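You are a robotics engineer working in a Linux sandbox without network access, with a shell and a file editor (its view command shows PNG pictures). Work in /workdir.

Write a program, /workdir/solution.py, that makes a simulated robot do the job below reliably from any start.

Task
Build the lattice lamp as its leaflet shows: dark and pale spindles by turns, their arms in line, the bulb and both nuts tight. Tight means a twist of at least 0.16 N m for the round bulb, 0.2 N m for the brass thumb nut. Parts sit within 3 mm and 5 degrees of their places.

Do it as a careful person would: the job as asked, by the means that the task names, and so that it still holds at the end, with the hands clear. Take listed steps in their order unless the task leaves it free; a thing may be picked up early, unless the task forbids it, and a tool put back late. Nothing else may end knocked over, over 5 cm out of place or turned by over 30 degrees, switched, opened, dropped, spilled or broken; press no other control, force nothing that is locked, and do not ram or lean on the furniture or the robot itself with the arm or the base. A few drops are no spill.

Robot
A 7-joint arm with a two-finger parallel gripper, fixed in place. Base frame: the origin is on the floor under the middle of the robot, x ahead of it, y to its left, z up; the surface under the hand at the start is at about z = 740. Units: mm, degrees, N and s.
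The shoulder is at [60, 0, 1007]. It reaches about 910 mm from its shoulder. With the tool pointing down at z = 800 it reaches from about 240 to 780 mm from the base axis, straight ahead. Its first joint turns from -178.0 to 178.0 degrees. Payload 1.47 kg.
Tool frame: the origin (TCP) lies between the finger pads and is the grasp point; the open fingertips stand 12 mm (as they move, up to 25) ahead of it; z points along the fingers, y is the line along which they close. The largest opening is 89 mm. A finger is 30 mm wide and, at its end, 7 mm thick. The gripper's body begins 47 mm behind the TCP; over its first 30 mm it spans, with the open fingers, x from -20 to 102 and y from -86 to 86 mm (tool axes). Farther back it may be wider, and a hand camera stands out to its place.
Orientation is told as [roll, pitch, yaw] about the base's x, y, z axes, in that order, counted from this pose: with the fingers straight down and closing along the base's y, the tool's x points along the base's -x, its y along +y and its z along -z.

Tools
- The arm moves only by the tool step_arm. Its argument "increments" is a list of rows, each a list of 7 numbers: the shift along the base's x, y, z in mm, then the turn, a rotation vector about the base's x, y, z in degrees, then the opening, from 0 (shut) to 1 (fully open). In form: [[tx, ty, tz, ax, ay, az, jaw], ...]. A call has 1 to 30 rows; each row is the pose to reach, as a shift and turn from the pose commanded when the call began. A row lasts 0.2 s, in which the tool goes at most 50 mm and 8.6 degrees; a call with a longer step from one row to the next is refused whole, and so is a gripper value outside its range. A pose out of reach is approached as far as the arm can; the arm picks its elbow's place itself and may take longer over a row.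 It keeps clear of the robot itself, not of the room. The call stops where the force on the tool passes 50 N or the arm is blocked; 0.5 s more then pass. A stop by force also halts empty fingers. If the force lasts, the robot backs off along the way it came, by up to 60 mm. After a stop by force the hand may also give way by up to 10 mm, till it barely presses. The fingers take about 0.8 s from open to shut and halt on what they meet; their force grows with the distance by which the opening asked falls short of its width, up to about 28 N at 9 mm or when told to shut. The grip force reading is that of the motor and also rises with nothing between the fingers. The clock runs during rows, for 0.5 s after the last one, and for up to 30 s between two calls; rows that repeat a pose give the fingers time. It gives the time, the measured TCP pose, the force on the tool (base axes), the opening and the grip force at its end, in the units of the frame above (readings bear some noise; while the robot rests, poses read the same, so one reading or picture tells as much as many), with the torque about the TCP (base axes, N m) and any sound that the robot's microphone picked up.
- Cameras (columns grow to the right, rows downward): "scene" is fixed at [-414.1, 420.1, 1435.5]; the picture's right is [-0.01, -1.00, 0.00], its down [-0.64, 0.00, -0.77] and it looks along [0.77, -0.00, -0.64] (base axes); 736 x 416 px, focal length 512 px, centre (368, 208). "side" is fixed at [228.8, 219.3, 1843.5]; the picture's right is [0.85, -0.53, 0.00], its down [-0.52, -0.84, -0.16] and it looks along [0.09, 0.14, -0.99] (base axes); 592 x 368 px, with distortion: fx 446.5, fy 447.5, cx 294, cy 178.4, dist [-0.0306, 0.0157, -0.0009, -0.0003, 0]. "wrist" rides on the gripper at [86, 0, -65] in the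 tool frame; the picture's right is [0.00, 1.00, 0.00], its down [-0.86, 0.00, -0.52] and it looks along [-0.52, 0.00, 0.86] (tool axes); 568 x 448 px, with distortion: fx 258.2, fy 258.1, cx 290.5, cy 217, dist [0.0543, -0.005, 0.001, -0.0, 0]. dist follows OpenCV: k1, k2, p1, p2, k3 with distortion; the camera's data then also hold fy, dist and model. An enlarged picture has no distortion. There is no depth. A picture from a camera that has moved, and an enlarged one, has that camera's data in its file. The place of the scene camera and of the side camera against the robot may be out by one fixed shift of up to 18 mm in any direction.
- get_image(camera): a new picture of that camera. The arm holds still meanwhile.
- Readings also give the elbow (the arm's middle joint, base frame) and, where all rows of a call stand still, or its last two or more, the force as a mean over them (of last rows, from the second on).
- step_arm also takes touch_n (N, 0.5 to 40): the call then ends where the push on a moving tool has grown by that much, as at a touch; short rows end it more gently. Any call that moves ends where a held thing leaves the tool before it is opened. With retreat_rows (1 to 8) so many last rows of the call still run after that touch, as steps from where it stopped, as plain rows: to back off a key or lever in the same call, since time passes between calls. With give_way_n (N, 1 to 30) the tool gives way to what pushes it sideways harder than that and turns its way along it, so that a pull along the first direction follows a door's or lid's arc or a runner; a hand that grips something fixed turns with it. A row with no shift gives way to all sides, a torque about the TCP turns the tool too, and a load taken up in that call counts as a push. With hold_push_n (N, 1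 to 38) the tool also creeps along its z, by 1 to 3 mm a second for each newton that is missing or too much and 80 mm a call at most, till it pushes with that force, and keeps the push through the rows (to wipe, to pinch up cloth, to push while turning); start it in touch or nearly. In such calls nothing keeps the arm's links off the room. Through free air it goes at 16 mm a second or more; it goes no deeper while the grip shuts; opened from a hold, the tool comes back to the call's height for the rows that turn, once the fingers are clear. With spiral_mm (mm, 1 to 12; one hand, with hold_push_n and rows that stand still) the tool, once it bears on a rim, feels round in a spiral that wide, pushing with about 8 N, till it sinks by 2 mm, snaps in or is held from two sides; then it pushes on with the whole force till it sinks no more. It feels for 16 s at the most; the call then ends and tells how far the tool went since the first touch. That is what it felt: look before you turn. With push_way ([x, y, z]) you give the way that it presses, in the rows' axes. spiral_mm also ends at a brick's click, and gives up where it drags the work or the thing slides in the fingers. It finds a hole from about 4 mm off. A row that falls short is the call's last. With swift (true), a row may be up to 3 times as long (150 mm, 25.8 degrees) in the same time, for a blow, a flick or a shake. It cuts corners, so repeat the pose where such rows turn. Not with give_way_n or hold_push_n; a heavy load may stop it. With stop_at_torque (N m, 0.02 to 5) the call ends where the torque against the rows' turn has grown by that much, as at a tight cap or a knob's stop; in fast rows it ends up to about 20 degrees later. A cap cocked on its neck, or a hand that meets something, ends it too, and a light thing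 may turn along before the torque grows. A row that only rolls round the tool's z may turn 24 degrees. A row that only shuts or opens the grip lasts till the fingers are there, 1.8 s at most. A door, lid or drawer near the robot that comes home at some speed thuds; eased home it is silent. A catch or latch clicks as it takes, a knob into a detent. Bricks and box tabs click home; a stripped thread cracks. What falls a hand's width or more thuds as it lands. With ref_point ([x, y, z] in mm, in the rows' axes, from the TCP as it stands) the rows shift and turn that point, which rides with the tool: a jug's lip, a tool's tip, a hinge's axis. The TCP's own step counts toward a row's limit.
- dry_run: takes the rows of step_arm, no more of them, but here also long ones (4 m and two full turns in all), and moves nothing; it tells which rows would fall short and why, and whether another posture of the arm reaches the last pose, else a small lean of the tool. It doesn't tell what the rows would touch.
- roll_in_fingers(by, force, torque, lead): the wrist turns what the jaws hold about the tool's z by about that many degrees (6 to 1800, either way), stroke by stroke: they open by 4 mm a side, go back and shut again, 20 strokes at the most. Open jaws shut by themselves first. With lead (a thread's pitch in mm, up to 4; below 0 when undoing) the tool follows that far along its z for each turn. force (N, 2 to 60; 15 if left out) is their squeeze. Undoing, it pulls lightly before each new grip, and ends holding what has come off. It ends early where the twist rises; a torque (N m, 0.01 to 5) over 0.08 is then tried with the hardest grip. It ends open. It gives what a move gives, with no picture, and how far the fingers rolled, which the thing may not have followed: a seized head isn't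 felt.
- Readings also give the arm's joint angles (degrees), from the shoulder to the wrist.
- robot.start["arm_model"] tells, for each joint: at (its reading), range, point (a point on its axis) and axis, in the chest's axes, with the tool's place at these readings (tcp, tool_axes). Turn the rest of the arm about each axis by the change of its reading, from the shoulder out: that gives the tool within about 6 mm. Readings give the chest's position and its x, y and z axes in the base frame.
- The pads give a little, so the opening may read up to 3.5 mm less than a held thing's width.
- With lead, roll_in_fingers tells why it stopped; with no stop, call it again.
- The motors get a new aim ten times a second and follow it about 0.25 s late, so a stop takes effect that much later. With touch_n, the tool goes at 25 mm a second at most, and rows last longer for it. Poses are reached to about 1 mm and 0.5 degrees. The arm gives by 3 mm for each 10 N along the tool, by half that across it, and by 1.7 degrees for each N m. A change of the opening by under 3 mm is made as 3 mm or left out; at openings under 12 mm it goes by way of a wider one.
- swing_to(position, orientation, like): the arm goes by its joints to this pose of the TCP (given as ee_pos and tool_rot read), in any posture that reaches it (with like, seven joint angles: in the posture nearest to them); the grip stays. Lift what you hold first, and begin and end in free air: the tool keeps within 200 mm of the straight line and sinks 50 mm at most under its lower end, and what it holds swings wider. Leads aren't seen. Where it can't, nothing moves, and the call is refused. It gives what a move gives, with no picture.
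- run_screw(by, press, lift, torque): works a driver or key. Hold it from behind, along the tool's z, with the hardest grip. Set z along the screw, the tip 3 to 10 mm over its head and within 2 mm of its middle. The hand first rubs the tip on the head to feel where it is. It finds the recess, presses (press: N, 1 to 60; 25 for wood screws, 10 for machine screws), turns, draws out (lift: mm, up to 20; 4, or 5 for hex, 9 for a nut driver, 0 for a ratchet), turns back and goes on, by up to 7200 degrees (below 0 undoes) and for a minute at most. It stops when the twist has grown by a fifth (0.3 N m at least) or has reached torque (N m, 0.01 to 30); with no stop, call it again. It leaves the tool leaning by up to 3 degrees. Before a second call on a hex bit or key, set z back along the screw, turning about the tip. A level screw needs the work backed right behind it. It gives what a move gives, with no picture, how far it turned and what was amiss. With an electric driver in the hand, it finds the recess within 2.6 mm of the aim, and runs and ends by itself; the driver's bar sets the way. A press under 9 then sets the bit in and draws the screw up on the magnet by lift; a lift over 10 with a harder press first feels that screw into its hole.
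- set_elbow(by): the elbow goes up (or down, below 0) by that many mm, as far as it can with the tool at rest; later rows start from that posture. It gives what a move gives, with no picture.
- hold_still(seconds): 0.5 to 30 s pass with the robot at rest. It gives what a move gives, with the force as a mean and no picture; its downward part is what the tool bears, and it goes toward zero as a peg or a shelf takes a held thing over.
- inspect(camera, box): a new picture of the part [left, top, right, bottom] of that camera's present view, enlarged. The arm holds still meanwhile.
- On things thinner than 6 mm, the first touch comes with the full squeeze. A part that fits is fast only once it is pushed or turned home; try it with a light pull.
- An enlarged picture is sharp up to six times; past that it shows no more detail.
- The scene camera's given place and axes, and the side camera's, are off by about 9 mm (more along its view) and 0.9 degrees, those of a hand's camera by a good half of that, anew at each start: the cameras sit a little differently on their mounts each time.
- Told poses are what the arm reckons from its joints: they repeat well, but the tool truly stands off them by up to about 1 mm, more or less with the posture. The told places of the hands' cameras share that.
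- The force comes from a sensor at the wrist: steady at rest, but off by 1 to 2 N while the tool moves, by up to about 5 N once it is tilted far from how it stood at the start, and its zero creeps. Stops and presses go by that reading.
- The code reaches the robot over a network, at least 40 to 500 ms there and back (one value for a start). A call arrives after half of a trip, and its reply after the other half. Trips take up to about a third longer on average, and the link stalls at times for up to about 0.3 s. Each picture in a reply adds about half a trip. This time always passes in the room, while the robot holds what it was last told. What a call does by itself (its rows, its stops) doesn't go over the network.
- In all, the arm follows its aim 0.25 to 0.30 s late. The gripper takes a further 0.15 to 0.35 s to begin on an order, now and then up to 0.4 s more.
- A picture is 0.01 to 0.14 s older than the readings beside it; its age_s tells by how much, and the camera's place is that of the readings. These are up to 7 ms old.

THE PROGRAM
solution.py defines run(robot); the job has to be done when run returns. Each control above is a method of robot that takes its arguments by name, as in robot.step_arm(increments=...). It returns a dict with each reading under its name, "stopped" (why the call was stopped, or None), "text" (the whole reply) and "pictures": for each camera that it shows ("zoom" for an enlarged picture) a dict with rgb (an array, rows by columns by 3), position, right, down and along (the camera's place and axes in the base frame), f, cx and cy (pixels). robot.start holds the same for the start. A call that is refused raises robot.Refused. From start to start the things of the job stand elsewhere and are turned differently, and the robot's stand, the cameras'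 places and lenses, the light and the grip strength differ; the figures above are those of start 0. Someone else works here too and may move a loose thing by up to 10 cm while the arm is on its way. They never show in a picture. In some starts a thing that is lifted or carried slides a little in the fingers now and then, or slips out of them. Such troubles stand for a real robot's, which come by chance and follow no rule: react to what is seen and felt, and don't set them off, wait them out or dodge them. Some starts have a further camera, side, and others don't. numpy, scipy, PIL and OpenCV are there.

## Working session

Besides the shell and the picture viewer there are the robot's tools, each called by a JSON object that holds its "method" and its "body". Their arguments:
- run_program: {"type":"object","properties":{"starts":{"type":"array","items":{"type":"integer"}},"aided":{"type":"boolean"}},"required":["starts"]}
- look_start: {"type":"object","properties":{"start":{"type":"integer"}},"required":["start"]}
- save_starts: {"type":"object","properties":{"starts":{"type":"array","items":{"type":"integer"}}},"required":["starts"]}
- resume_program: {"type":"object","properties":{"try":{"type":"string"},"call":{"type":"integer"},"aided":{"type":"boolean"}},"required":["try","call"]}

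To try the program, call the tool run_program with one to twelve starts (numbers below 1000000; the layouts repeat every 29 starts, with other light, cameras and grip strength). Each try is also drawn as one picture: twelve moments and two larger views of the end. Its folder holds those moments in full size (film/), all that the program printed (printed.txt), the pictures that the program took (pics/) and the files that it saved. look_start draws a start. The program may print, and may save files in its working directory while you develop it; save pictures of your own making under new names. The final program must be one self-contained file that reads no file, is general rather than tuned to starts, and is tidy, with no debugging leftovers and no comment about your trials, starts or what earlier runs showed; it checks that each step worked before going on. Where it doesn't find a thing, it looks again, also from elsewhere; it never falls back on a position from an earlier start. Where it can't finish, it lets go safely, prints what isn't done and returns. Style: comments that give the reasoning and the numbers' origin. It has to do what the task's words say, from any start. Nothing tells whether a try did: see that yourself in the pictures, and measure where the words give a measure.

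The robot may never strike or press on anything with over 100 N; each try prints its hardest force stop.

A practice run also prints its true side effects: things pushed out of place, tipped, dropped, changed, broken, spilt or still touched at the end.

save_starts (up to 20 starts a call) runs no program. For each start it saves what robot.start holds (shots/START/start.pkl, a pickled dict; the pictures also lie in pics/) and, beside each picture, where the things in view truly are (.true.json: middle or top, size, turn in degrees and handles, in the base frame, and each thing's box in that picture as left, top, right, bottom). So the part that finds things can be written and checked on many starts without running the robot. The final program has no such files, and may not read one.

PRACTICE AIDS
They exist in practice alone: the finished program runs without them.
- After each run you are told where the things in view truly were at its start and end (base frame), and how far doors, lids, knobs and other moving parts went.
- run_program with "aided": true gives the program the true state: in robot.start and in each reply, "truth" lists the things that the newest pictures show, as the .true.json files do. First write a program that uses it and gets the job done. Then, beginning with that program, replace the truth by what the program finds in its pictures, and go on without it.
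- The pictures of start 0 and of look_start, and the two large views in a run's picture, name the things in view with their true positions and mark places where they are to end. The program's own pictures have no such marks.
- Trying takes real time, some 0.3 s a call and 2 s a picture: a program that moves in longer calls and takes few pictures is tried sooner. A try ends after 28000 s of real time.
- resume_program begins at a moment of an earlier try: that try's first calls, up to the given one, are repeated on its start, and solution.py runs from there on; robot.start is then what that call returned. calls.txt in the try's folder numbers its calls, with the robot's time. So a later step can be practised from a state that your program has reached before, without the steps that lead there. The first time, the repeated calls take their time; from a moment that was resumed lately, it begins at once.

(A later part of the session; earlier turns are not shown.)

```bash
cd /workdir; cat src/80_build.py
```

```text
# ---------------------------------------------------------------------------
# Building the lamp.
# ---------------------------------------------------------------------------
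# A place gives a part's pose in the plinth's frame, the heights over it at which the part meets a hole
# or rod, and the pose against it in which the hand's work on the part ends.
Place = collections.namedtuple('Place', 'name kind pose entries before', defaults=((), np.eye(4)))
THREADS = {'bulb': (2.8, .16), 'nut': (1.25, .2)}       # lead, and the twist that the task asks for
PATIENCE = 7        # hitches at one place
MIDDLE_RAIL = shift(0, ROW, BAR_TOP + POST_LENGTH)


class Builder(Worker):
    """Works through the leaflet."""

    def __init__(self, robot):
        super().__init__(robot)
        self.places = []
        self.tight = set()      # the names of the places whose thread was felt to be tight
        self.askew = []         # the built-in spindles whose arms were last seen out of line

    def read_leaflet(self):
        """The leaflet's steps in their order."""
        def away(x):
            return np.linalg.norm((apply(self.table.plinth.pose, [x, ROW, 0]) - self.arm.shoulder)[:2])

        # The hand leans away from the rods and toward the robot, so outer and far spindles go first.
        holes = sorted(range(-2, 3), key=lambda k: (abs(k) < 2, -away(k * PITCH)))
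        rods = (('left', -ROD_X), ('right', ROD_X))
        places = [Place('bulb', 'bulb', shift(0, SOCKET_Y, 56.4), (SOCKET_TOP - 64.4,), shift(z=8.))]
        for level, rail_name, floor, colours in (('lower', 'middle rail', BAR_TOP, ('dark', 'pale')),
                                                 ('upper', 'top rail', MIDDLE_RAIL[2, 3] + 20, ('pale', 'dark'))):
            places += [Place(f'{level} {side} post', 'post', shift(x, ROW, floor), (ROD_TOP - floor,)) for side, x in rods]
            places += [Place(f'{level} spindle {k + 3}', colours[k % 2] + ' spindle',
                             shift(k * PITCH, ROW, floor - TENON), (TENON,)) for k in holes]
            places.append(Place(rail_name, rail_name, shift(0, ROW, floor + POST_LENGTH),
                                (ROD_TOP - floor - POST_LENGTH, TENON)))
        places += [Place(f'{side} nut', 'nut', shift(x, ROW, 202.), (), shift(z=7.)) for side, x in rods]
        # The finger behind the top rail needs the panel leaning back, so it is let go 6 mm over the slot's floor.
        self.places = places + [Place('panel', 'panel', shift(0, SLOT_Y, SLOT_FLOOR), (SLOT_TOP - SLOT_FLOOR - 6.,),
                                      shift(z=10.) @ turn('x', -3.) @ shift(z=-4.))]

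    def undone(self):
        return [place for place in self.places if all(thing.place != place.name for thing in self.table.things)]

    def layer(self, place):
        """The posts and spindles that stand free when this place's turn has come."""
        before = itertools.takewhile(lambda other: other is not place, self.places)
        return list(itertools.takewhile(lambda other: other.name.startswith(('lower', 'upper')), list(before)[::-1]))

    def goal(self, place):
        """What carries the place, and the part's pose there."""
        plinth = self.table.plinth
        if place.name.startswith('upper spindle'):
            rail = self.table.all('middle rail')[0]
            return rail, twin(rail.kind, rail.pose, plinth.pose) @ inverse(MIDDLE_RAIL) @ place.pose
        return plinth, plinth.pose @ place.pose

    @staticmethod
    def hover(place):
        """The height over its goal at which a part is looked at: clear of its neighbours' arms, or of the rod."""
        return max(place.entries, default=0.) + (28. if 'spindle' in place.kind else 14.)

    def plan(self, place, things, begun=None):
        """The best plan for getting one of the things into the place; any that lie on the plinth go first."""
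        base, goal = self.goal(place)
        plans = [self.planner.plan(thing, goal @ place.before, base, self.hover(place), begun) for thing in things]
        plans = [plan for plan in plans if np.isfinite(plan.cost)]
        if not plans:
            raise Hitch('no grip has room', things[0].centre) if things else Hitch('no such part is to be seen')
        return min(plans, key=lambda plan: (not self.table.over_plinth(plan.thing.centre), plan.cost))

    def fetch(self, place):
        """Take a part for the place, planning anew on what a close look shows."""
        arm, table = self.arm, self.table
        for panel in table.loose('panel') if place.kind == 'panel' else ():
            views = self.study(panel.centre, 130., 3)
            fit(panel, views, table.others(panel), FREE, (8., 6., 4., 3., 2.))
            table.find_lean(panel, views)
            self.confirm(panel, views)
        plan = self.plan(place, table.loose(place.kind))
        for last in (False, False, True):
            tool, centre = plan.source @ plan.grip.tool, plan.thing.centre
            arm.set_opening(max(grip.gap for grip in grips(place.kind)) + 3.)
            self.travel(shift(z=60) @ tool)
            view = self.look(plan.thing)
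            if last:        # two poses may take turns at being a little better
                plan = plan._replace(source=shift(*plan.thing.centre - centre) @ plan.source)
            else:
                plan = self.plan(place, [plan.thing], plan.grip)
            if arm.steps(tool, plan.source @ plan.grip.tool, 15., 12.) < 1:
                self.take(plan, view)
                return plan
        raise Hitch('the looks do not agree')

    def slot_in(self, goal):
        """The slot is barely longer than the panel, so one corner goes in first and is drawn to the slot's end."""
        arm = self.arm

        def at(along, height, tilt=3.):
            corner = goal @ shift(90.)
            return (shift(z=height) @ corner @ shift(along, across) @ turn('y', tilt) @ inverse(corner)
                    @ goal @ inverse(self.in_hand))

        def resisted(tool, mm):
            self.press(tool, mm, 4.)
            touched = arm.reply['stopped']
            arm.rest()
            return touched or abs((arm.torque - torque) @ tool[:3, 1]) > .18 or arm.force[2] - force[2] > 2.

        # The slot's mouth lies 11 mm over the goal and takes the panel from 1.6 mm off; the stops at its ends reach to 7.
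        for across in (0., 2., -2., 4., -4.):
            self.check(arm.glide(at(-7., 15.), 6.))
            arm.rest()
            force, torque = arm.force, arm.torque
            if not resisted(at(-7., 1.5), 1.5):
                break
            self.check(arm.glide(at(-7., 15.), 6.))
        else:
            raise Hitch('the panel does not go in')
        for along in np.arange(-4., 8., 1.2):
            if resisted(at(along, 1.5), 1.5):
                break
        if resisted(at(along - 1., 0., 0.), 1.5) and resisted(at(along - 2., 0., 0.), 1.5):
            raise Hitch('an end of the panel is caught')

    def put_panel(self, place, plan):
        """The panel can't be laid aside, so after a miss it is squared up on the table and brought anew."""
        for attempt in range(4):
            if attempt or not plan.final:
                self.change_grip(grips('panel')[0])
            base, goal = self.goal(place)
            goal = self.planner.rate(Relief(self.table.others(self.held)), 'panel', goal @ place.before, [self.grip], 30.)[1][0]
            try:
                return self.slot_in(self.carry(plan._replace(base=base, goal=goal), self.hover(place)))
            except Hitch as hitch:
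                if not self.held or attempt == 3:
                    raise
                print(f'{place.name}: {hitch}')
                self.rise()

    def centre_nut(self, goal):
        """Set the nut on the rod's tip, and follow the push on it until it sits centred; beside the tip the push lasts."""
        for _ in range(5):
            push = self.lower(goal, ())
            if np.linalg.norm(push[:2]) < 2.:
                return
            goal = shift(*.6 * unit(push[:2])) @ goal
            self.check(self.arm.glide(shift(z=3.) @ self.arm.pose, 2.))
        raise Hitch('the nut does not find the rod')

    def start_thread(self):
        """The fingers roll about the tool's axis, so a part that has slid is turned till its thread holds, and taken anew."""
        arm, axis = self.arm, shift(*self.held.pose[:3, 3])
        self.check(arm.glide(axis @ turn('z', -45.) @ inverse(axis) @ arm.aim, 12.))
        arm.set_opening(self.grip.gap)
        self.in_hand = inverse(self.grip.tool)
        self.check(arm.glide(axis @ turn('z', bearing(self.held.pose[:3, 0])) @ self.grip.tool, 6.))

    def take_on_thread(self, place, things):
        """Put the fingers round a part that already stands on its thread; gives the plan for it."""
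        arm, plan = self.arm, self.plan(place, things)
        start, self.grip = plan.goal @ plan.grip.tool, plan.grip
        tool = shift(z=(plan.thing.pose - plan.goal)[2, 3]) @ start
        arm.set_opening(plan.grip.gap)
        self.travel(shift(z=20.) @ tool)
        self.check(arm.glide(tool, 5., touch_n=6.))
        if place.kind == 'nut':
            # A nut that missed the thread has slid down the rod; a light pull brings only such a one back to the tip.
            arm.set_opening(0.)
            arm.rest()
            self.press(shift(z=.5) @ start, .6, 3.)
        self.in_hand = inverse(plan.grip.tool)
        return plan

    def tighten(self, place):
        """Screw the part in the fingers down until the wrist feels the twist, with some to spare."""
        arm = self.arm
        if arm.steps(self.in_hand, inverse(self.grip.tool), 2.5, 1.5) > 1:
            self.start_thread()
        lead, twist_asked = THREADS[place.kind]
        spare = 1.4
        height, lowest = arm.pose[2, 3], (self.goal(place)[1] @ self.grip.tool)[2, 3]
        for _ in range(int(10. / lead) + 3):        # the threads are 8 mm long
            stopped = arm.command('roll_in_fingers', by=360, force=15, torque=spare * twist_asked, lead=lead)
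            if 'rose to the torque' in (stopped or ''):
                self.tight.add(place.name)
                break
            if 'nothing' in (stopped or ''):
                break
            spare = 1.15 if stopped else spare
            # The hand creeps up or down from stroke to stroke, so it is brought back to where the part must be.
            height = max(height - lead, lowest)
            if abs(arm.pose[2, 3] - height) > 1.5:
                arm.jaw = arm.opening / FULL_OPENING
                self.check(arm.glide(shift(z=height - arm.pose[2, 3]) @ arm.pose, 3., touch_n=6.))

    def right_panel(self, place):
        """The slot lets the panel lean so far that its middle is 4.7 mm off.  Upright it stays so, but
        a nudge often sends it over to the other side, so it is looked at after each one."""
        arm, goal, opening, height = self.arm, self.goal(place)[1], 64., 2 * SHAPES['panel'].centre[2]
        # The rear finger works between the crest and a nut; the other one passes in front of the lattice.
        tools = [goal @ hand_pose((x, -opening / 2, height + fingertip(opening)), heading)
                 for x, heading in ((70., 0.), (-70., 180.))]
        tool = tools[self.planner.easiest([shift(z=65.) @ tool for tool in tools], opening) or 0]

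        def at(back, up):
            """The pose with the rear pad's tip so far from the middle of the upright panel's top edge."""
            return shift(*back * goal[:3, 1] + up * UP) @ tool

        arm.set_opening(opening)
        self.travel(at(14., 65.))
        for nudge in range(30):
            self.check(arm.glide(at(14., 9.), 5., touch_n=4.))
            self.robot.hold_still(seconds=2.)       # it rocks for a while
            panel = self.sight(place, [self.picture(Thing('panel', goal), 14.)])
            edge = apply(inverse(goal) @ panel.pose, height * UP)[1] if panel else 0.
            if abs(edge) < 4.6:
                return
            if edge > 0:
                # It tips onto its foot by itself once its top edge is within 3 mm of upright.
                self.check(arm.glide(at(14., -5.), 3., touch_n=3.))
                self.check(arm.glide(at(3.6 - .5 * (nudge % 4), -5.), .5))
            else:
                # No finger fits between it and the rail, so the fingertip bears on its edge and takes it along.
                self.check(arm.glide(at(edge - 2.5, 5.), 5., touch_n=4.))
                self.press(at(edge - 2.5, -4.), .6, 3.)
                for way in (-.6 * UP, (2.5 - edge) * goal[:3, 1], 5. * UP):
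                    self.check(arm.glide(shift(*way) @ arm.aim, 1.))

    def push_flat(self, spindle, yaw):
        """Square a spindle that is turned by the yaw with a light push of the shut fingertips; tells if they had room.

        Their 14 mm wide edge bears on the block's face; where the spindle is turned far, on the bead of its nearer arm."""
        arm, far = self.arm, abs(yaw) > 20.
        # The hand leans away from the rail; its leading corner lies 16 mm aside and 2 mm behind the tips.
        tools = [(side[:3, 1], side @ hand_pose((np.copysign(14. * far, yaw), 8.75, 40.), 90. * np.sign(tilt), tilt)
                  @ shift(16. * np.sign(tilt), 0, 2. - fingertip(0.)))
                 for side in (spindle.pose, spindle.pose @ turn('z', 180.)) for tilt in (28, 33, 40, 50, 60, -40, -50, -60)]
        starts, nears, ends = ([shift(*mm * outward) @ tool for outward, tool in tools] for mm in (16., 11., -2.5 if far else -5.))
        k = self.planner.easiest(starts, 2., [tool for _, tool in tools])
        if k is None:
            return False
        arm.set_opening(0.)
        self.travel(starts[k])
        self.check(arm.glide(nears[k], 3., touch_n=3.))
        self.press(ends[k], .5, 4.5)
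        self.check(arm.glide(starts[k], 3.))
        return True

    def line_up_arms(self):
        """A spindle between the rails may turn while the nuts are put on."""
        table = self.table
        for pushes in range(6):
            views, yaws = self.study(apply(table.plinth.pose, MIDDLE_RAIL[:3, 3] + 10. * UP), 110., 4), {}
            for spindle in table.all('dark spindle') + table.all('pale spindle'):
                seen, others = Thing(spindle.kind, spindle.pose), table.others(spindle)
                turned = [Thing(seen.kind, seen.pose @ turn('z', yaw)) for yaw in range(-88, 89, 8)]
                seen.pose = max(turned, key=lambda trial: evidence(trial, views, others)).pose
                best_of(seen, [seen.pose @ turn('z', yaw) for yaw in range(-8, 9, 4)], np.zeros((1, 3)), views, others, 1.)
                fit(seen, views, others, doubt([1., 1., .5, .5, .5, 5.]), (1.2, .7, .5, .4, .3))
                yaws[spindle] = wrap(2 * bearing((inverse(spindle.pose) @ seen.pose)[:3, 0])) / 2
            # The pictures tell a spindle's turn to about 1.5 degrees.
            self.askew = [spindle for spindle in yaws if abs(yaws[spindle]) > (3.3 if pushes < 2 else 4.2)]
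            if pushes == 5 or not any([self.push_flat(spindle, yaws[spindle]) for spindle in self.askew]):
                return

    def install(self, place):
        """Get a part into the place and see that it sits there."""
        goal = self.goal(place)[1]
        started = [thing for thing in self.table.loose(place.kind)
                   if place.kind in THREADS and np.linalg.norm((thing.pose - goal)[:2, 3]) < 7.]
        if started:
            plan = self.take_on_thread(place, started)
        else:
            for _ in range(3):
                plan = self.fetch(place)
                if plan.final or place.kind == 'panel':
                    break
                self.stand(plan)
            else:
                raise Hitch('the part cannot be brought to a grip that fits')
            if place.kind == 'panel':
                self.put_panel(place, plan)
            elif place.kind == 'nut':
                self.deliver(plan, self.hover(place), self.centre_nut)
            else:
                self.deliver(plan, self.hover(place), lambda goal: self.lower(goal, place.entries))
        if place.kind in THREADS:
            self.tighten(place)
        plan.thing.pose = self.goal(place)[1]
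        self.release(plan.thing.pose)
        if place.kind == 'panel':
            if self.askew:      # on its stand the panel may have been in the way
                self.line_up_arms()
            self.right_panel(place)
            views = self.study(plan.thing.centre, 130., 3)
        elif place.kind in THREADS:     # screwing may drag the lamp along
            views = self.study_lamp(place)
        else:
            views = [self.picture(plan.thing, 10.)]
            align(views[0], self.table.landmarks(plan.thing), self.table.things)
        if not self.judge(place, views):
            raise Hitch('the part is not seen to sit right', goal[:3, 3])

    def study_lamp(self, place):
        """Pictures of the lamp up to this place, to which the plinth is fitted anew."""
        return self.study(apply(self.table.plinth.pose, [0., ROW / 2, place.pose[2, 3] / 2 + 40.]), 170., 4, lamp_moved=True)

    def sight(self, place, views):
        """The part at or near the place as the pictures show it, if they show one."""
        table, goal = self.table, self.goal(place)[1]
        thing = Thing(place.kind, goal)
        table.things = [other for other in table.things
                        if other.kind != thing.kind or np.linalg.norm(other.centre - thing.centre) > 20.]
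        if place.kind == 'panel':
            table.find_lean(thing, views)
        else:
            best_of(thing, [goal], np.arange(0., 11., 1.5)[:, None] * UP, views, table.things, 1.)
            spreads = [.3, .3, 3., .1, .1, .1] if place.kind in THREADS else [1.5, 1.5, 1.5, 1.5, 1.5, 2.]
            fit(thing, views, table.things, doubt(spreads))
            if 'spindle' in thing.kind:
                table.find_arms(thing, views, .04)
        if match(thing, views, table.things)[0] < (THERE if len(views) > 1 else .5):
            return None
        table.things.append(thing)
        return thing

    def judge(self, place, views):
        """Tell whether a part sits right at the place; one that only sits near it counts as loose."""
        thing, goal = self.sight(place, views), self.goal(place)[1]
        if not thing:
            return False
        # Within the task's 3 mm and 5 degrees, less what the pictures may be out by.  The panel is
        # judged at its foot, as taking it out again would not cure a lean; a spindle's last degrees
        # of turn are pushed out once the nuts are on.
        mark, most = (np.zeros(3), 4.6) if place.kind == 'panel' else (thing.shape.centre, 3.2)
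        seen = twin(thing.kind, thing.pose, goal)
        off = np.linalg.norm(apply(seen, mark) - apply(goal, mark))
        turned = angle_between(seen[:3, 0], goal[:3, 0]) if len(symmetries(thing.kind)) < 24 else 0.
        if off < 2.6 and turned < 7. and angle_between(seen[:3, 2], UP) < most:
            if place.kind not in THREADS or place.name in self.tight:
                thing.place, thing.pose = place.name, goal
        return bool(thing.place)

    def check_layer(self, rail):
        """Before a rail shuts them in, see that the posts and spindles still sit right."""
        spot = apply(self.table.plinth.pose @ rail.pose, [0, 0, -25.])
        views = self.study(spot, 130., 3)
        if not all([self.judge(place, views) for place in self.layer(rail)]):
            raise Hitch('a part under it does not sit right', spot)

    def recover(self, place, spot):
        """After a hitch: get clear with an empty hand, and see how things stand where it happened."""
        table = self.table
        self.empty_hand()
        views = []
        if table.over_plinth(spot, 60.):
            views = self.study_lamp(place)
            for other in self.layer(place) + [place]:
                self.judge(other, views)
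        table.review(views + self.study(spot, 170., 5), spot, 140.)     # things are moved by 100 mm at most
        self.search(PARTS)

    def empty_hand(self):
        if self.held:
            self.set_down()
        if not self.arm.jaw:
            self.arm.set_opening(self.arm.opening + 12.)
        self.rise()

    def build(self):
        """Work through the places; after a hitch, put things in order and go on from the first one undone."""
        hitches = collections.Counter()
        upset = spot = None
        while self.undone() and max(hitches.values(), default=0) < PATIENCE:
            place = upset or self.undone()[0]
            try:
                if upset:
                    self.recover(place, spot)
                else:
                    if 'rail' in place.kind:
                        self.check_layer(place)
                    elif place.kind == 'panel' and hitches[place.name] < 3:
                        self.line_up_arms()
                    self.install(place)
                upset = None
            except (Hitch, self.robot.Refused) as hitch:
                print(f'{place.name}: {hitch}')
                hitches[place.name] += 1
                upset, spot = place, getattr(hitch, 'spot', None)
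                spot = np.r_[(self.arm.pose[:3, 3] if spot is None else spot)[:2], TABLE + 20.]


def run(robot):
    builder = Builder(robot)
    try:
        builder.survey()
        builder.read_leaflet()
        builder.build()
        builder.empty_hand()
    except (Hitch, robot.Refused) as hitch:
        print(f'stopped: {hitch}')
    undone = [place.name for place in builder.undone()] + [f'arms of {spindle.place}' for spindle in builder.askew]
    if not builder.places:
        print('nothing is built')
    elif undone:
        print('not done: ' + ', '.join(undone))
    else:
        print('the lamp is built')
```

```bash
cd /workdir; cat src/70_work.py
```

```text
# ---------------------------------------------------------------------------
# Handling the parts.
# ---------------------------------------------------------------------------
LOOKOUT = TABLE + 340.      # clears the leaflet, the tallest thing
# Level offsets at which a hole is felt for; the chamfers catch a part from about 1 mm off.
TAPS = np.vstack([np.zeros((1, 3)), circle(1.4, 0., 1.5)[0][::2], circle(2.8, 0., 1.6)[0]])


def squared(seen, planned):
    """A part's pose in the closed hand: the pads centre it, and leave it its place and lean in their plane."""
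    change = untwist(seen @ inverse(planned))
    return twist(change * [1, 0, 1, 0, 1, 0]) @ planned


def touched(stopped):
    return 'as much as was asked' in (stopped or '')


def twin(kind, pose, like):
    """Of the poses in which a part looks as in this one, the nearest to the other."""
    alike = pose @ symmetries(kind)
    return alike[(alike[:, :3, :3] * like[:3, :3]).sum(axis=(1, 2)).argmax()]


def play(thing):
    """How freely a look from the grip's side may move a part; it shows the panel edge on only."""
    if thing.kind == 'panel':
        return doubt([.05, 2., .05, .5, .02, .5], thing.pose)
    return LEVEL if thing.lean < 20 or laid_flat(thing) is not None else FREE


class Worker:
    """Looks for things, takes them and puts them down."""

    def __init__(self, robot):
        self.robot = robot
        self.arm = Arm(robot)
        self.table = Table(self.arm.camera)
        self.planner = Planner(self.arm, self.table)
        self.held = self.grip = self.in_hand = None
        self.sweeps = 0
        scene = robot.start['pictures']['scene']        # the fixed camera is aimed at the work
        eye, along = np.array(scene['position']), np.array(scene['along'])
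        self.middle = eye + along * (TABLE - eye[2]) / along[2]

    def rise(self):
        """Straight up, to above everything on the table."""
        arm = self.arm
        arm.follow(self.planner.within_reach(arm.line(arm.pose, shift(z=max(0., LOOKOUT - arm.pose[2, 3])) @ arm.pose)))
        arm.raise_elbow()
        self.track()

    def travel(self, target, loosely=False):
        arm = self.arm
        if abs(arm.joints[2]) > 85:
            # At 420 mm from the first joint the upper arm stands upright, so it can turn on the spot.
            self.go(arm.from_polar(arm.polar(arm.pose) * [1, 0, 0, 0, 0, 1] + [0, 420., LOOKOUT + 70., 0, 0, 0]))
            arm.untwist_shoulder()
        self.go(target)
        self.check('the pose is out of reach' if arm.steps(arm.pose, target, 5., 3.) > 1 and not loosely else None)

    def go(self, target):
        arm = self.arm
        arm.raise_elbow()
        self.track()
        for leg in self.planner.way(target, self.held):
            for narrow, rows in itertools.groupby(leg, key=lambda row: row[1]):
                poses = [row[0] for row in rows]
                if len(poses) > 1 or arm.steps(arm.pose, poses[0], 1., .5) > 1:
                    self.check(arm.follow(poses, touch_n=10.) if narrow else arm.follow(poses))
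        arm.raise_elbow()

    def track(self):
        if self.held:
            self.held.pose = self.arm.pose @ self.in_hand

    def check(self, stopped):
        """Raise a hitch if a move was cut short or the part is out of the hand."""
        self.track()
        if self.held and (self.arm.opening < max(self.grip.width - 5., 1.) or 'left' in (stopped or '')):
            self.table.things.remove(self.held)
            self.held = None
            raise Hitch('the part slipped out')
        if stopped:
            raise Hitch(stopped)

    def sweep(self):
        """Pictures of the whole table from two arcs round the robot, each time from a little elsewhere."""
        arm, views = self.arm, []
        middle = bearing(self.middle - arm.shoulder) + (0, 6, -4)[self.sweeps % 3]
        self.sweeps += 1
        self.rise()
        arm.set_opening(FULL_OPENING)
        for azimuth, distance, heading in ([(14 * k - 9, 400., 90) for k in range(-4, 5)]
                                           + [(11 * k + 6, 590., -90) for k in range(5, -6, -1)]):
            lookout = hand_pose((distance, 0., LOOKOUT), heading, -15.)
            arm.follow(arm.arc(arm.pose, shift(*arm.shoulder[:2]) @ turn('z', middle + azimuth) @ lookout))
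            views.append(arm.wide())
        return views

    def study(self, spot, reach, count, lamp_moved=False):
        """Enlarged pictures of a spot's surroundings from several sides."""
        table, views = self.table, []
        self.rise()
        self.arm.set_opening(FULL_OPENING)
        for pose in self.planner.vantages(spot, 330., count):
            self.travel(pose, loosely=True)
            views.append(self.arm.zoom([spot], reach))
        if lamp_moved:
            table.follow_plinth(views)
        for view in views:
            align(view, table.landmarks(), table.things)
        return views

    def survey(self):
        """Find the plinth, learn from it how the camera sits, and find all else."""
        arm, table = self.arm, self.table
        while not table.plinth:
            if self.sweeps == 3:
                raise Hitch('the plinth is not to be seen')
            views = self.sweep()
            table.find_plinth(views, self.middle)
        table.things = [table.plinth]
        fingers = []
        for opening in (50., 20.):
            arm.set_opening(opening)
            fingers.append(arm.zoom(apply(arm.pose, finger_outline(50.).ends.reshape(-1, 3)), 8.))
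        table.calibrate(views, fingers)
        table.recognise(views, table.plinth.centre, 720.)
        self.search(KIT)

    def search(self, kinds):
        """Look for what is missing: closely where the pictures gave a hint of it, then on the whole table."""
        table = self.table
        for sweep in (False, True):
            if sweep and any(map(table.missing, kinds)):
                views = self.sweep()
                table.follow_plinth(views)
                table.review(views, table.plinth.centre, 620.)
            for spot in table.hints(kinds):
                if any(map(table.missing, kinds)):
                    table.recognise(self.study(spot, 110., 4), spot, 130.)

    def picture(self, thing, margin):
        return self.arm.zoom(apply(thing.pose, thing.shape.skin), margin)

    def confirm(self, thing, views):
        """Raise a hitch, and forget the thing, if the pictures do not show it."""
        if match(thing, views, self.table.others(thing))[0] < (THERE if len(views) > 2 else .45):
            self.table.things.remove(thing)
            self.table.refuted.append(thing)
            raise Hitch('the part is not where it was', thing.centre)

    def look(self, thing):
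        """Fit a loose thing from close by."""
        table, view = self.table, self.picture(thing, 12.)
        if thing.kind == 'panel':
            fit(thing, [view], table.others(thing), play(thing))
        else:
            table.settle(thing, [view], 5.)
        if 'spindle' in thing.kind and thing.lean < 20:
            table.find_arms(thing, [view])
        self.confirm(thing, [view])
        return view

    def take(self, plan, view):
        """Come down on a part, look once more and lift it."""
        arm, thing, grip = self.arm, plan.thing, plan.grip
        tool = plan.source @ grip.tool
        self.planner.failures[thing, grip] += 1.5       # should it come to this part again, another grip is tried
        self.check(arm.glide(shift(z=50) @ tool))
        self.check(arm.glide(tool, 5., touch_n=6.))
        close = self.picture(thing, 8.)
        fit(thing, [view, close], self.table.others(thing), play(thing), (1.5, 1., .6, .4, .3))
        self.confirm(thing, [view, close])
        source = twin(thing.kind, thing.pose, plan.source)
        if thing.kind == 'panel' and abs(source[:3, 2] @ tool[:3, 1]) > .05:
            # The pads will turn it into their plane; the hand goes along, so that its foot does not drag the stand.
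            source = shift(*(source - plan.source)[:3, 3]) @ plan.source
            self.check(arm.glide(source @ grip.tool, 3.))
        arm.set_opening(0.)
        arm.rest()
        if abs(arm.opening - grip.width) > min(3.2, grip.width - 1.):
            raise Hitch('the fingers did not close on the part')
        self.held, self.grip, self.in_hand = thing, grip, squared(inverse(arm.pose) @ source, inverse(grip.tool))
        caught = arm.glide(shift(z=20) @ arm.aim, 5., touch_n=12.)
        if touched(caught):
            self.release(source)
        self.check(caught)
        self.check(arm.glide(shift(z=30) @ arm.aim, 15.))
        if self.table.over_plinth(source[:3, 3]):
            self.rise()

    def look_in_hand(self, view):
        """See whether the part has slid between the pads; the round bulb may also have rolled sideways."""
        thing, tool = self.held, self.arm.pose
        self.track()
        others, ball = self.table.others(thing), thing.kind == 'bulb'
        pivot, waist = tool @ shift(*apply(self.in_hand, self.grip.point)), shift(*self.grip.point)
        count = match(thing, [view], others)[1]
        scores = {thing: evidence(thing, [view], others)}
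        # The more a trial may change, the more it has to gain; seen end on, a turn only heaps up edges.
        for leans, rolls, spread, handicap in (([0], [0], .1, .12), (range(-12, 13, 2), range(-9, 10, 3), 3., .16)):
            trial = Thing(thing.kind, thing.pose)
            best_of(trial, [pivot @ turn('y', lean) @ inverse(pivot) @ thing.pose @ waist @ turn('x', roll) @ inverse(waist)
                            for lean in leans for roll in (rolls if ball else [0])],
                    grid(9., 1.)[:, [0, 2, 1]] @ tool[:3, :3].T, [view], others, .8)
            spreads = [2., 1., 2., spread, spread, spread] if ball else [2., .1, 2., .1, spread, .1]
            fit(trial, [view], others, doubt(spreads, tool), (1.2, .7, .5, .4, .3, .3))
            scores[trial] = evidence(trial, [view], others, count) - handicap * count
        self.in_hand = inverse(tool) @ max(scores, key=scores.get).pose
        self.track()
        if match(thing, [view], others)[0] < .4:
            raise Hitch('the part sits askew in the hand')

    def look_along_panel(self, view):
        """Of the held panel the camera sees one narrow end; where that stops tells how it has turned in the fingers."""
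        panel = self.held
        self.track()
        others, pivot = self.table.others(panel), panel.pose @ shift(*self.grip.point)
        fit(panel, [view], others, doubt([.02, 1.5, .02, 1., .02, .02], panel.pose), (2., 1.2, .7, .5, .4, .3))
        heights = np.arange(-70., 70., .5)
        end = apply(panel.pose, np.outer(heights, UP) + [panel.shape.solids[0].half[0], 0, 0])
        yellow = sample(view.tone, view.project(end)[0])[:, 2]
        foot = end[20 + np.convolve(yellow, np.repeat([1., -1.], 20), 'valid').argmax()]
        angles = np.arange(-10., 10., .1)
        poses = [pivot @ turn('y', angle) @ inverse(pivot) @ panel.pose for angle in angles]
        corners = view.project(np.array([apply(pose, [panel.shape.solids[0].half[0], 0, 0]) for pose in poses]))[0]
        panel.pose = poses[np.linalg.norm(corners - view.project(foot)[0], axis=1).argmin()]
        self.in_hand = inverse(self.arm.pose) @ panel.pose

    def carry(self, plan, height):
        """Bring the held part this high over its goal and look at both; gives the goal as then seen."""
        arm, thing, base, goal = self.arm, self.held, plan.base, plan.goal
        self.travel(shift(z=height) @ goal @ inverse(self.in_hand))
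        foot = thing.shape.skin[thing.shape.skin[:, 2] < 1.]
        view = arm.zoom(np.vstack([apply(thing.pose, thing.shape.skin), apply(shift(z=-28.) @ thing.pose, foot)]), 14.)
        self.check(None)
        if thing.kind != 'panel':
            self.look_in_hand(view)
        elif self.grip.final:
            self.look_along_panel(view)
        if base:
            relative = inverse(base.pose) @ goal
            share, count = self.table.refit(base, [view], doubt([1., 1., .3, .05, .05, .2]))
            if share < .35 and count > 90:
                raise Hitch('the place is not where it was')
            goal = base.pose @ relative
        if not self.planner.has_room(thing, goal @ inverse(self.in_hand), self.grip.gap):
            raise Hitch('as the part now sits, the hand has no room')
        return goal

    def press(self, tool, mm, force):
        """Go to the pose until the part touches; tells how far above the pose that was."""
        stopped = self.arm.glide(tool, mm, touch_n=force)
        self.check(None if touched(stopped) else stopped)
        return self.arm.pose[2, 3] - tool[2, 3]

    def enter(self, tool, entry):
        """Bring the part 4.5 mm into a hole that it meets so far above the tool's pose; gives that pose, corrected.

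        The arm gives 3 mm for 10 N, so a part that misses bears on the rim with 15 N at most."""
        arm = self.arm
        self.press(shift(z=entry + 4.) @ tool, 5., 6.)
        force, torque = arm.force, arm.torque
        for tap in TAPS:
            if tap.any():
                self.check(arm.follow([shift(z=entry + 3.) @ aimed, shift(*tap[:2], entry + 3.) @ tool]))
            aimed = shift(*tap) @ tool
            for _ in range(4):
                above = self.press(shift(z=entry - 4.5) @ aimed, 1.5, 14.)
                push = arm.force - force
                end_caught = self.held.shape.radius > 100 and abs((arm.torque - torque) @ tool[:3, 1]) > .25
                if above < 1.4 and push[2] < 3.5 and not end_caught:
                    return aimed
                if np.linalg.norm(push[:2]) < 1.:
                    break
                aimed = shift(*.8 * unit(push[:2])) @ aimed       # the chamfer pushes toward the hole's middle
        raise Hitch('the part does not go in')

    def lower(self, goal, entries):
        """Bring the held part down to the goal, through each hole that it meets on the way."""
        arm, tool = self.arm, goal @ inverse(self.in_hand)
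        self.check(arm.glide(shift(z=arm.pose[2, 3] - tool[2, 3]) @ tool, 10.))
        for entry in entries:
            tool = self.enter(tool, entry)
        if arm.pose[2, 3] - tool[2, 3] > 7:
            self.press(shift(z=4.) @ tool, 5., 8.)
        force = arm.force
        for depth in (2., 4.5, 7.):
            if self.press(shift(z=-depth) @ tool, 1.5, 9.) > depth + 3.5:
                raise Hitch('the part does not go home')
            if arm.force[2] - force[2] > 1.5 or arm.pose[2, 3] > tool[2, 3] + 1. - depth:
                break
        return arm.force - force

    def release(self, pose):
        """Let go of the part, which then has this pose, and back off."""
        arm = self.arm
        arm.set_opening(self.grip.gap)
        if self.held:
            self.held.pose, self.held = pose, None
        arm.glide(shift(z=15) @ arm.aim, 5.)
        arm.glide(shift(z=35) @ arm.aim, 15.)

    def deliver(self, plan, height, put):
        """Carry the part over its goal and put it in; after a miss it is looked at anew, as it may have slid."""
        goal = self.carry(plan, height)
        hover = self.arm.pose[2, 3]
        try:
            put(goal)
        except Hitch:
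            if not self.held:
                raise
            self.check(self.arm.glide(shift(z=hover - self.arm.pose[2, 3]) @ self.arm.pose, 5.))
            goal = self.carry(plan._replace(goal=goal), height)
            put(goal)
        return goal

    def stand(self, plan):
        """Stand the held part at a station."""
        entries = [TABLE + plan.base.shape.skin[:, 2].max() - plan.goal[2, 3]] if plan.base else []
        self.release(self.deliver(plan, sum(entries) + 20., lambda goal: self.lower(goal, entries)))
        if plan.thing.kind == 'nut' and plan.thing.lean > 20:
            self.table.things.remove(plan.thing)
            raise Hitch('the nut was tipped up and is looked for anew')

    def change_grip(self, grip):
        """Stand the panel on the table and move the fingers along it, open so little that they keep it upright."""
        arm, panel = self.arm, self.held
        pose = self.planner.footing(panel, (self.grip, grip))
        self.travel(shift(z=25.) @ pose @ inverse(self.in_hand))
        self.lower(pose, ())
        arm.set_opening(grip.gap)
        self.check(arm.glide(pose @ shift(self.grip.point[0] - grip.point[0], 0, -5.) @ grip.tool, 12.))
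        self.check(arm.glide(pose @ grip.tool, 10.))
        arm.rest()
        arm.set_opening(0.)
        arm.rest()
        self.grip, self.in_hand = grip, squared(inverse(arm.pose) @ pose, inverse(grip.tool))
        self.check(arm.glide(shift(z=30) @ arm.aim, 8.))

    def set_down(self):
        """Be rid of the held part: at a station, or failing that by laying it on the bare table."""
        thing = self.held
        try:
            self.rise()
            plan = self.planner.aside(thing, self.grip, False)
            if plan and np.isfinite(plan.cost):
                self.stand(plan)
        except Hitch as hitch:
            print(f'setting the {thing.kind} aside: {hitch}')
        if self.held:
            self.rise()
            plan = self.planner.aside(thing, self.grip, True)
            if not plan:
                raise Hitch('there is no room to lay the part down')
            tool = plan.goal @ inverse(self.in_hand)
            self.travel(shift(z=25.) @ tool, loosely=True)
            self.press(shift(z=-15.) @ tool, 3., 4.)
            self.release(plan.goal)
            self.table.things.remove(thing)     # it may topple, so it is looked for anew
```

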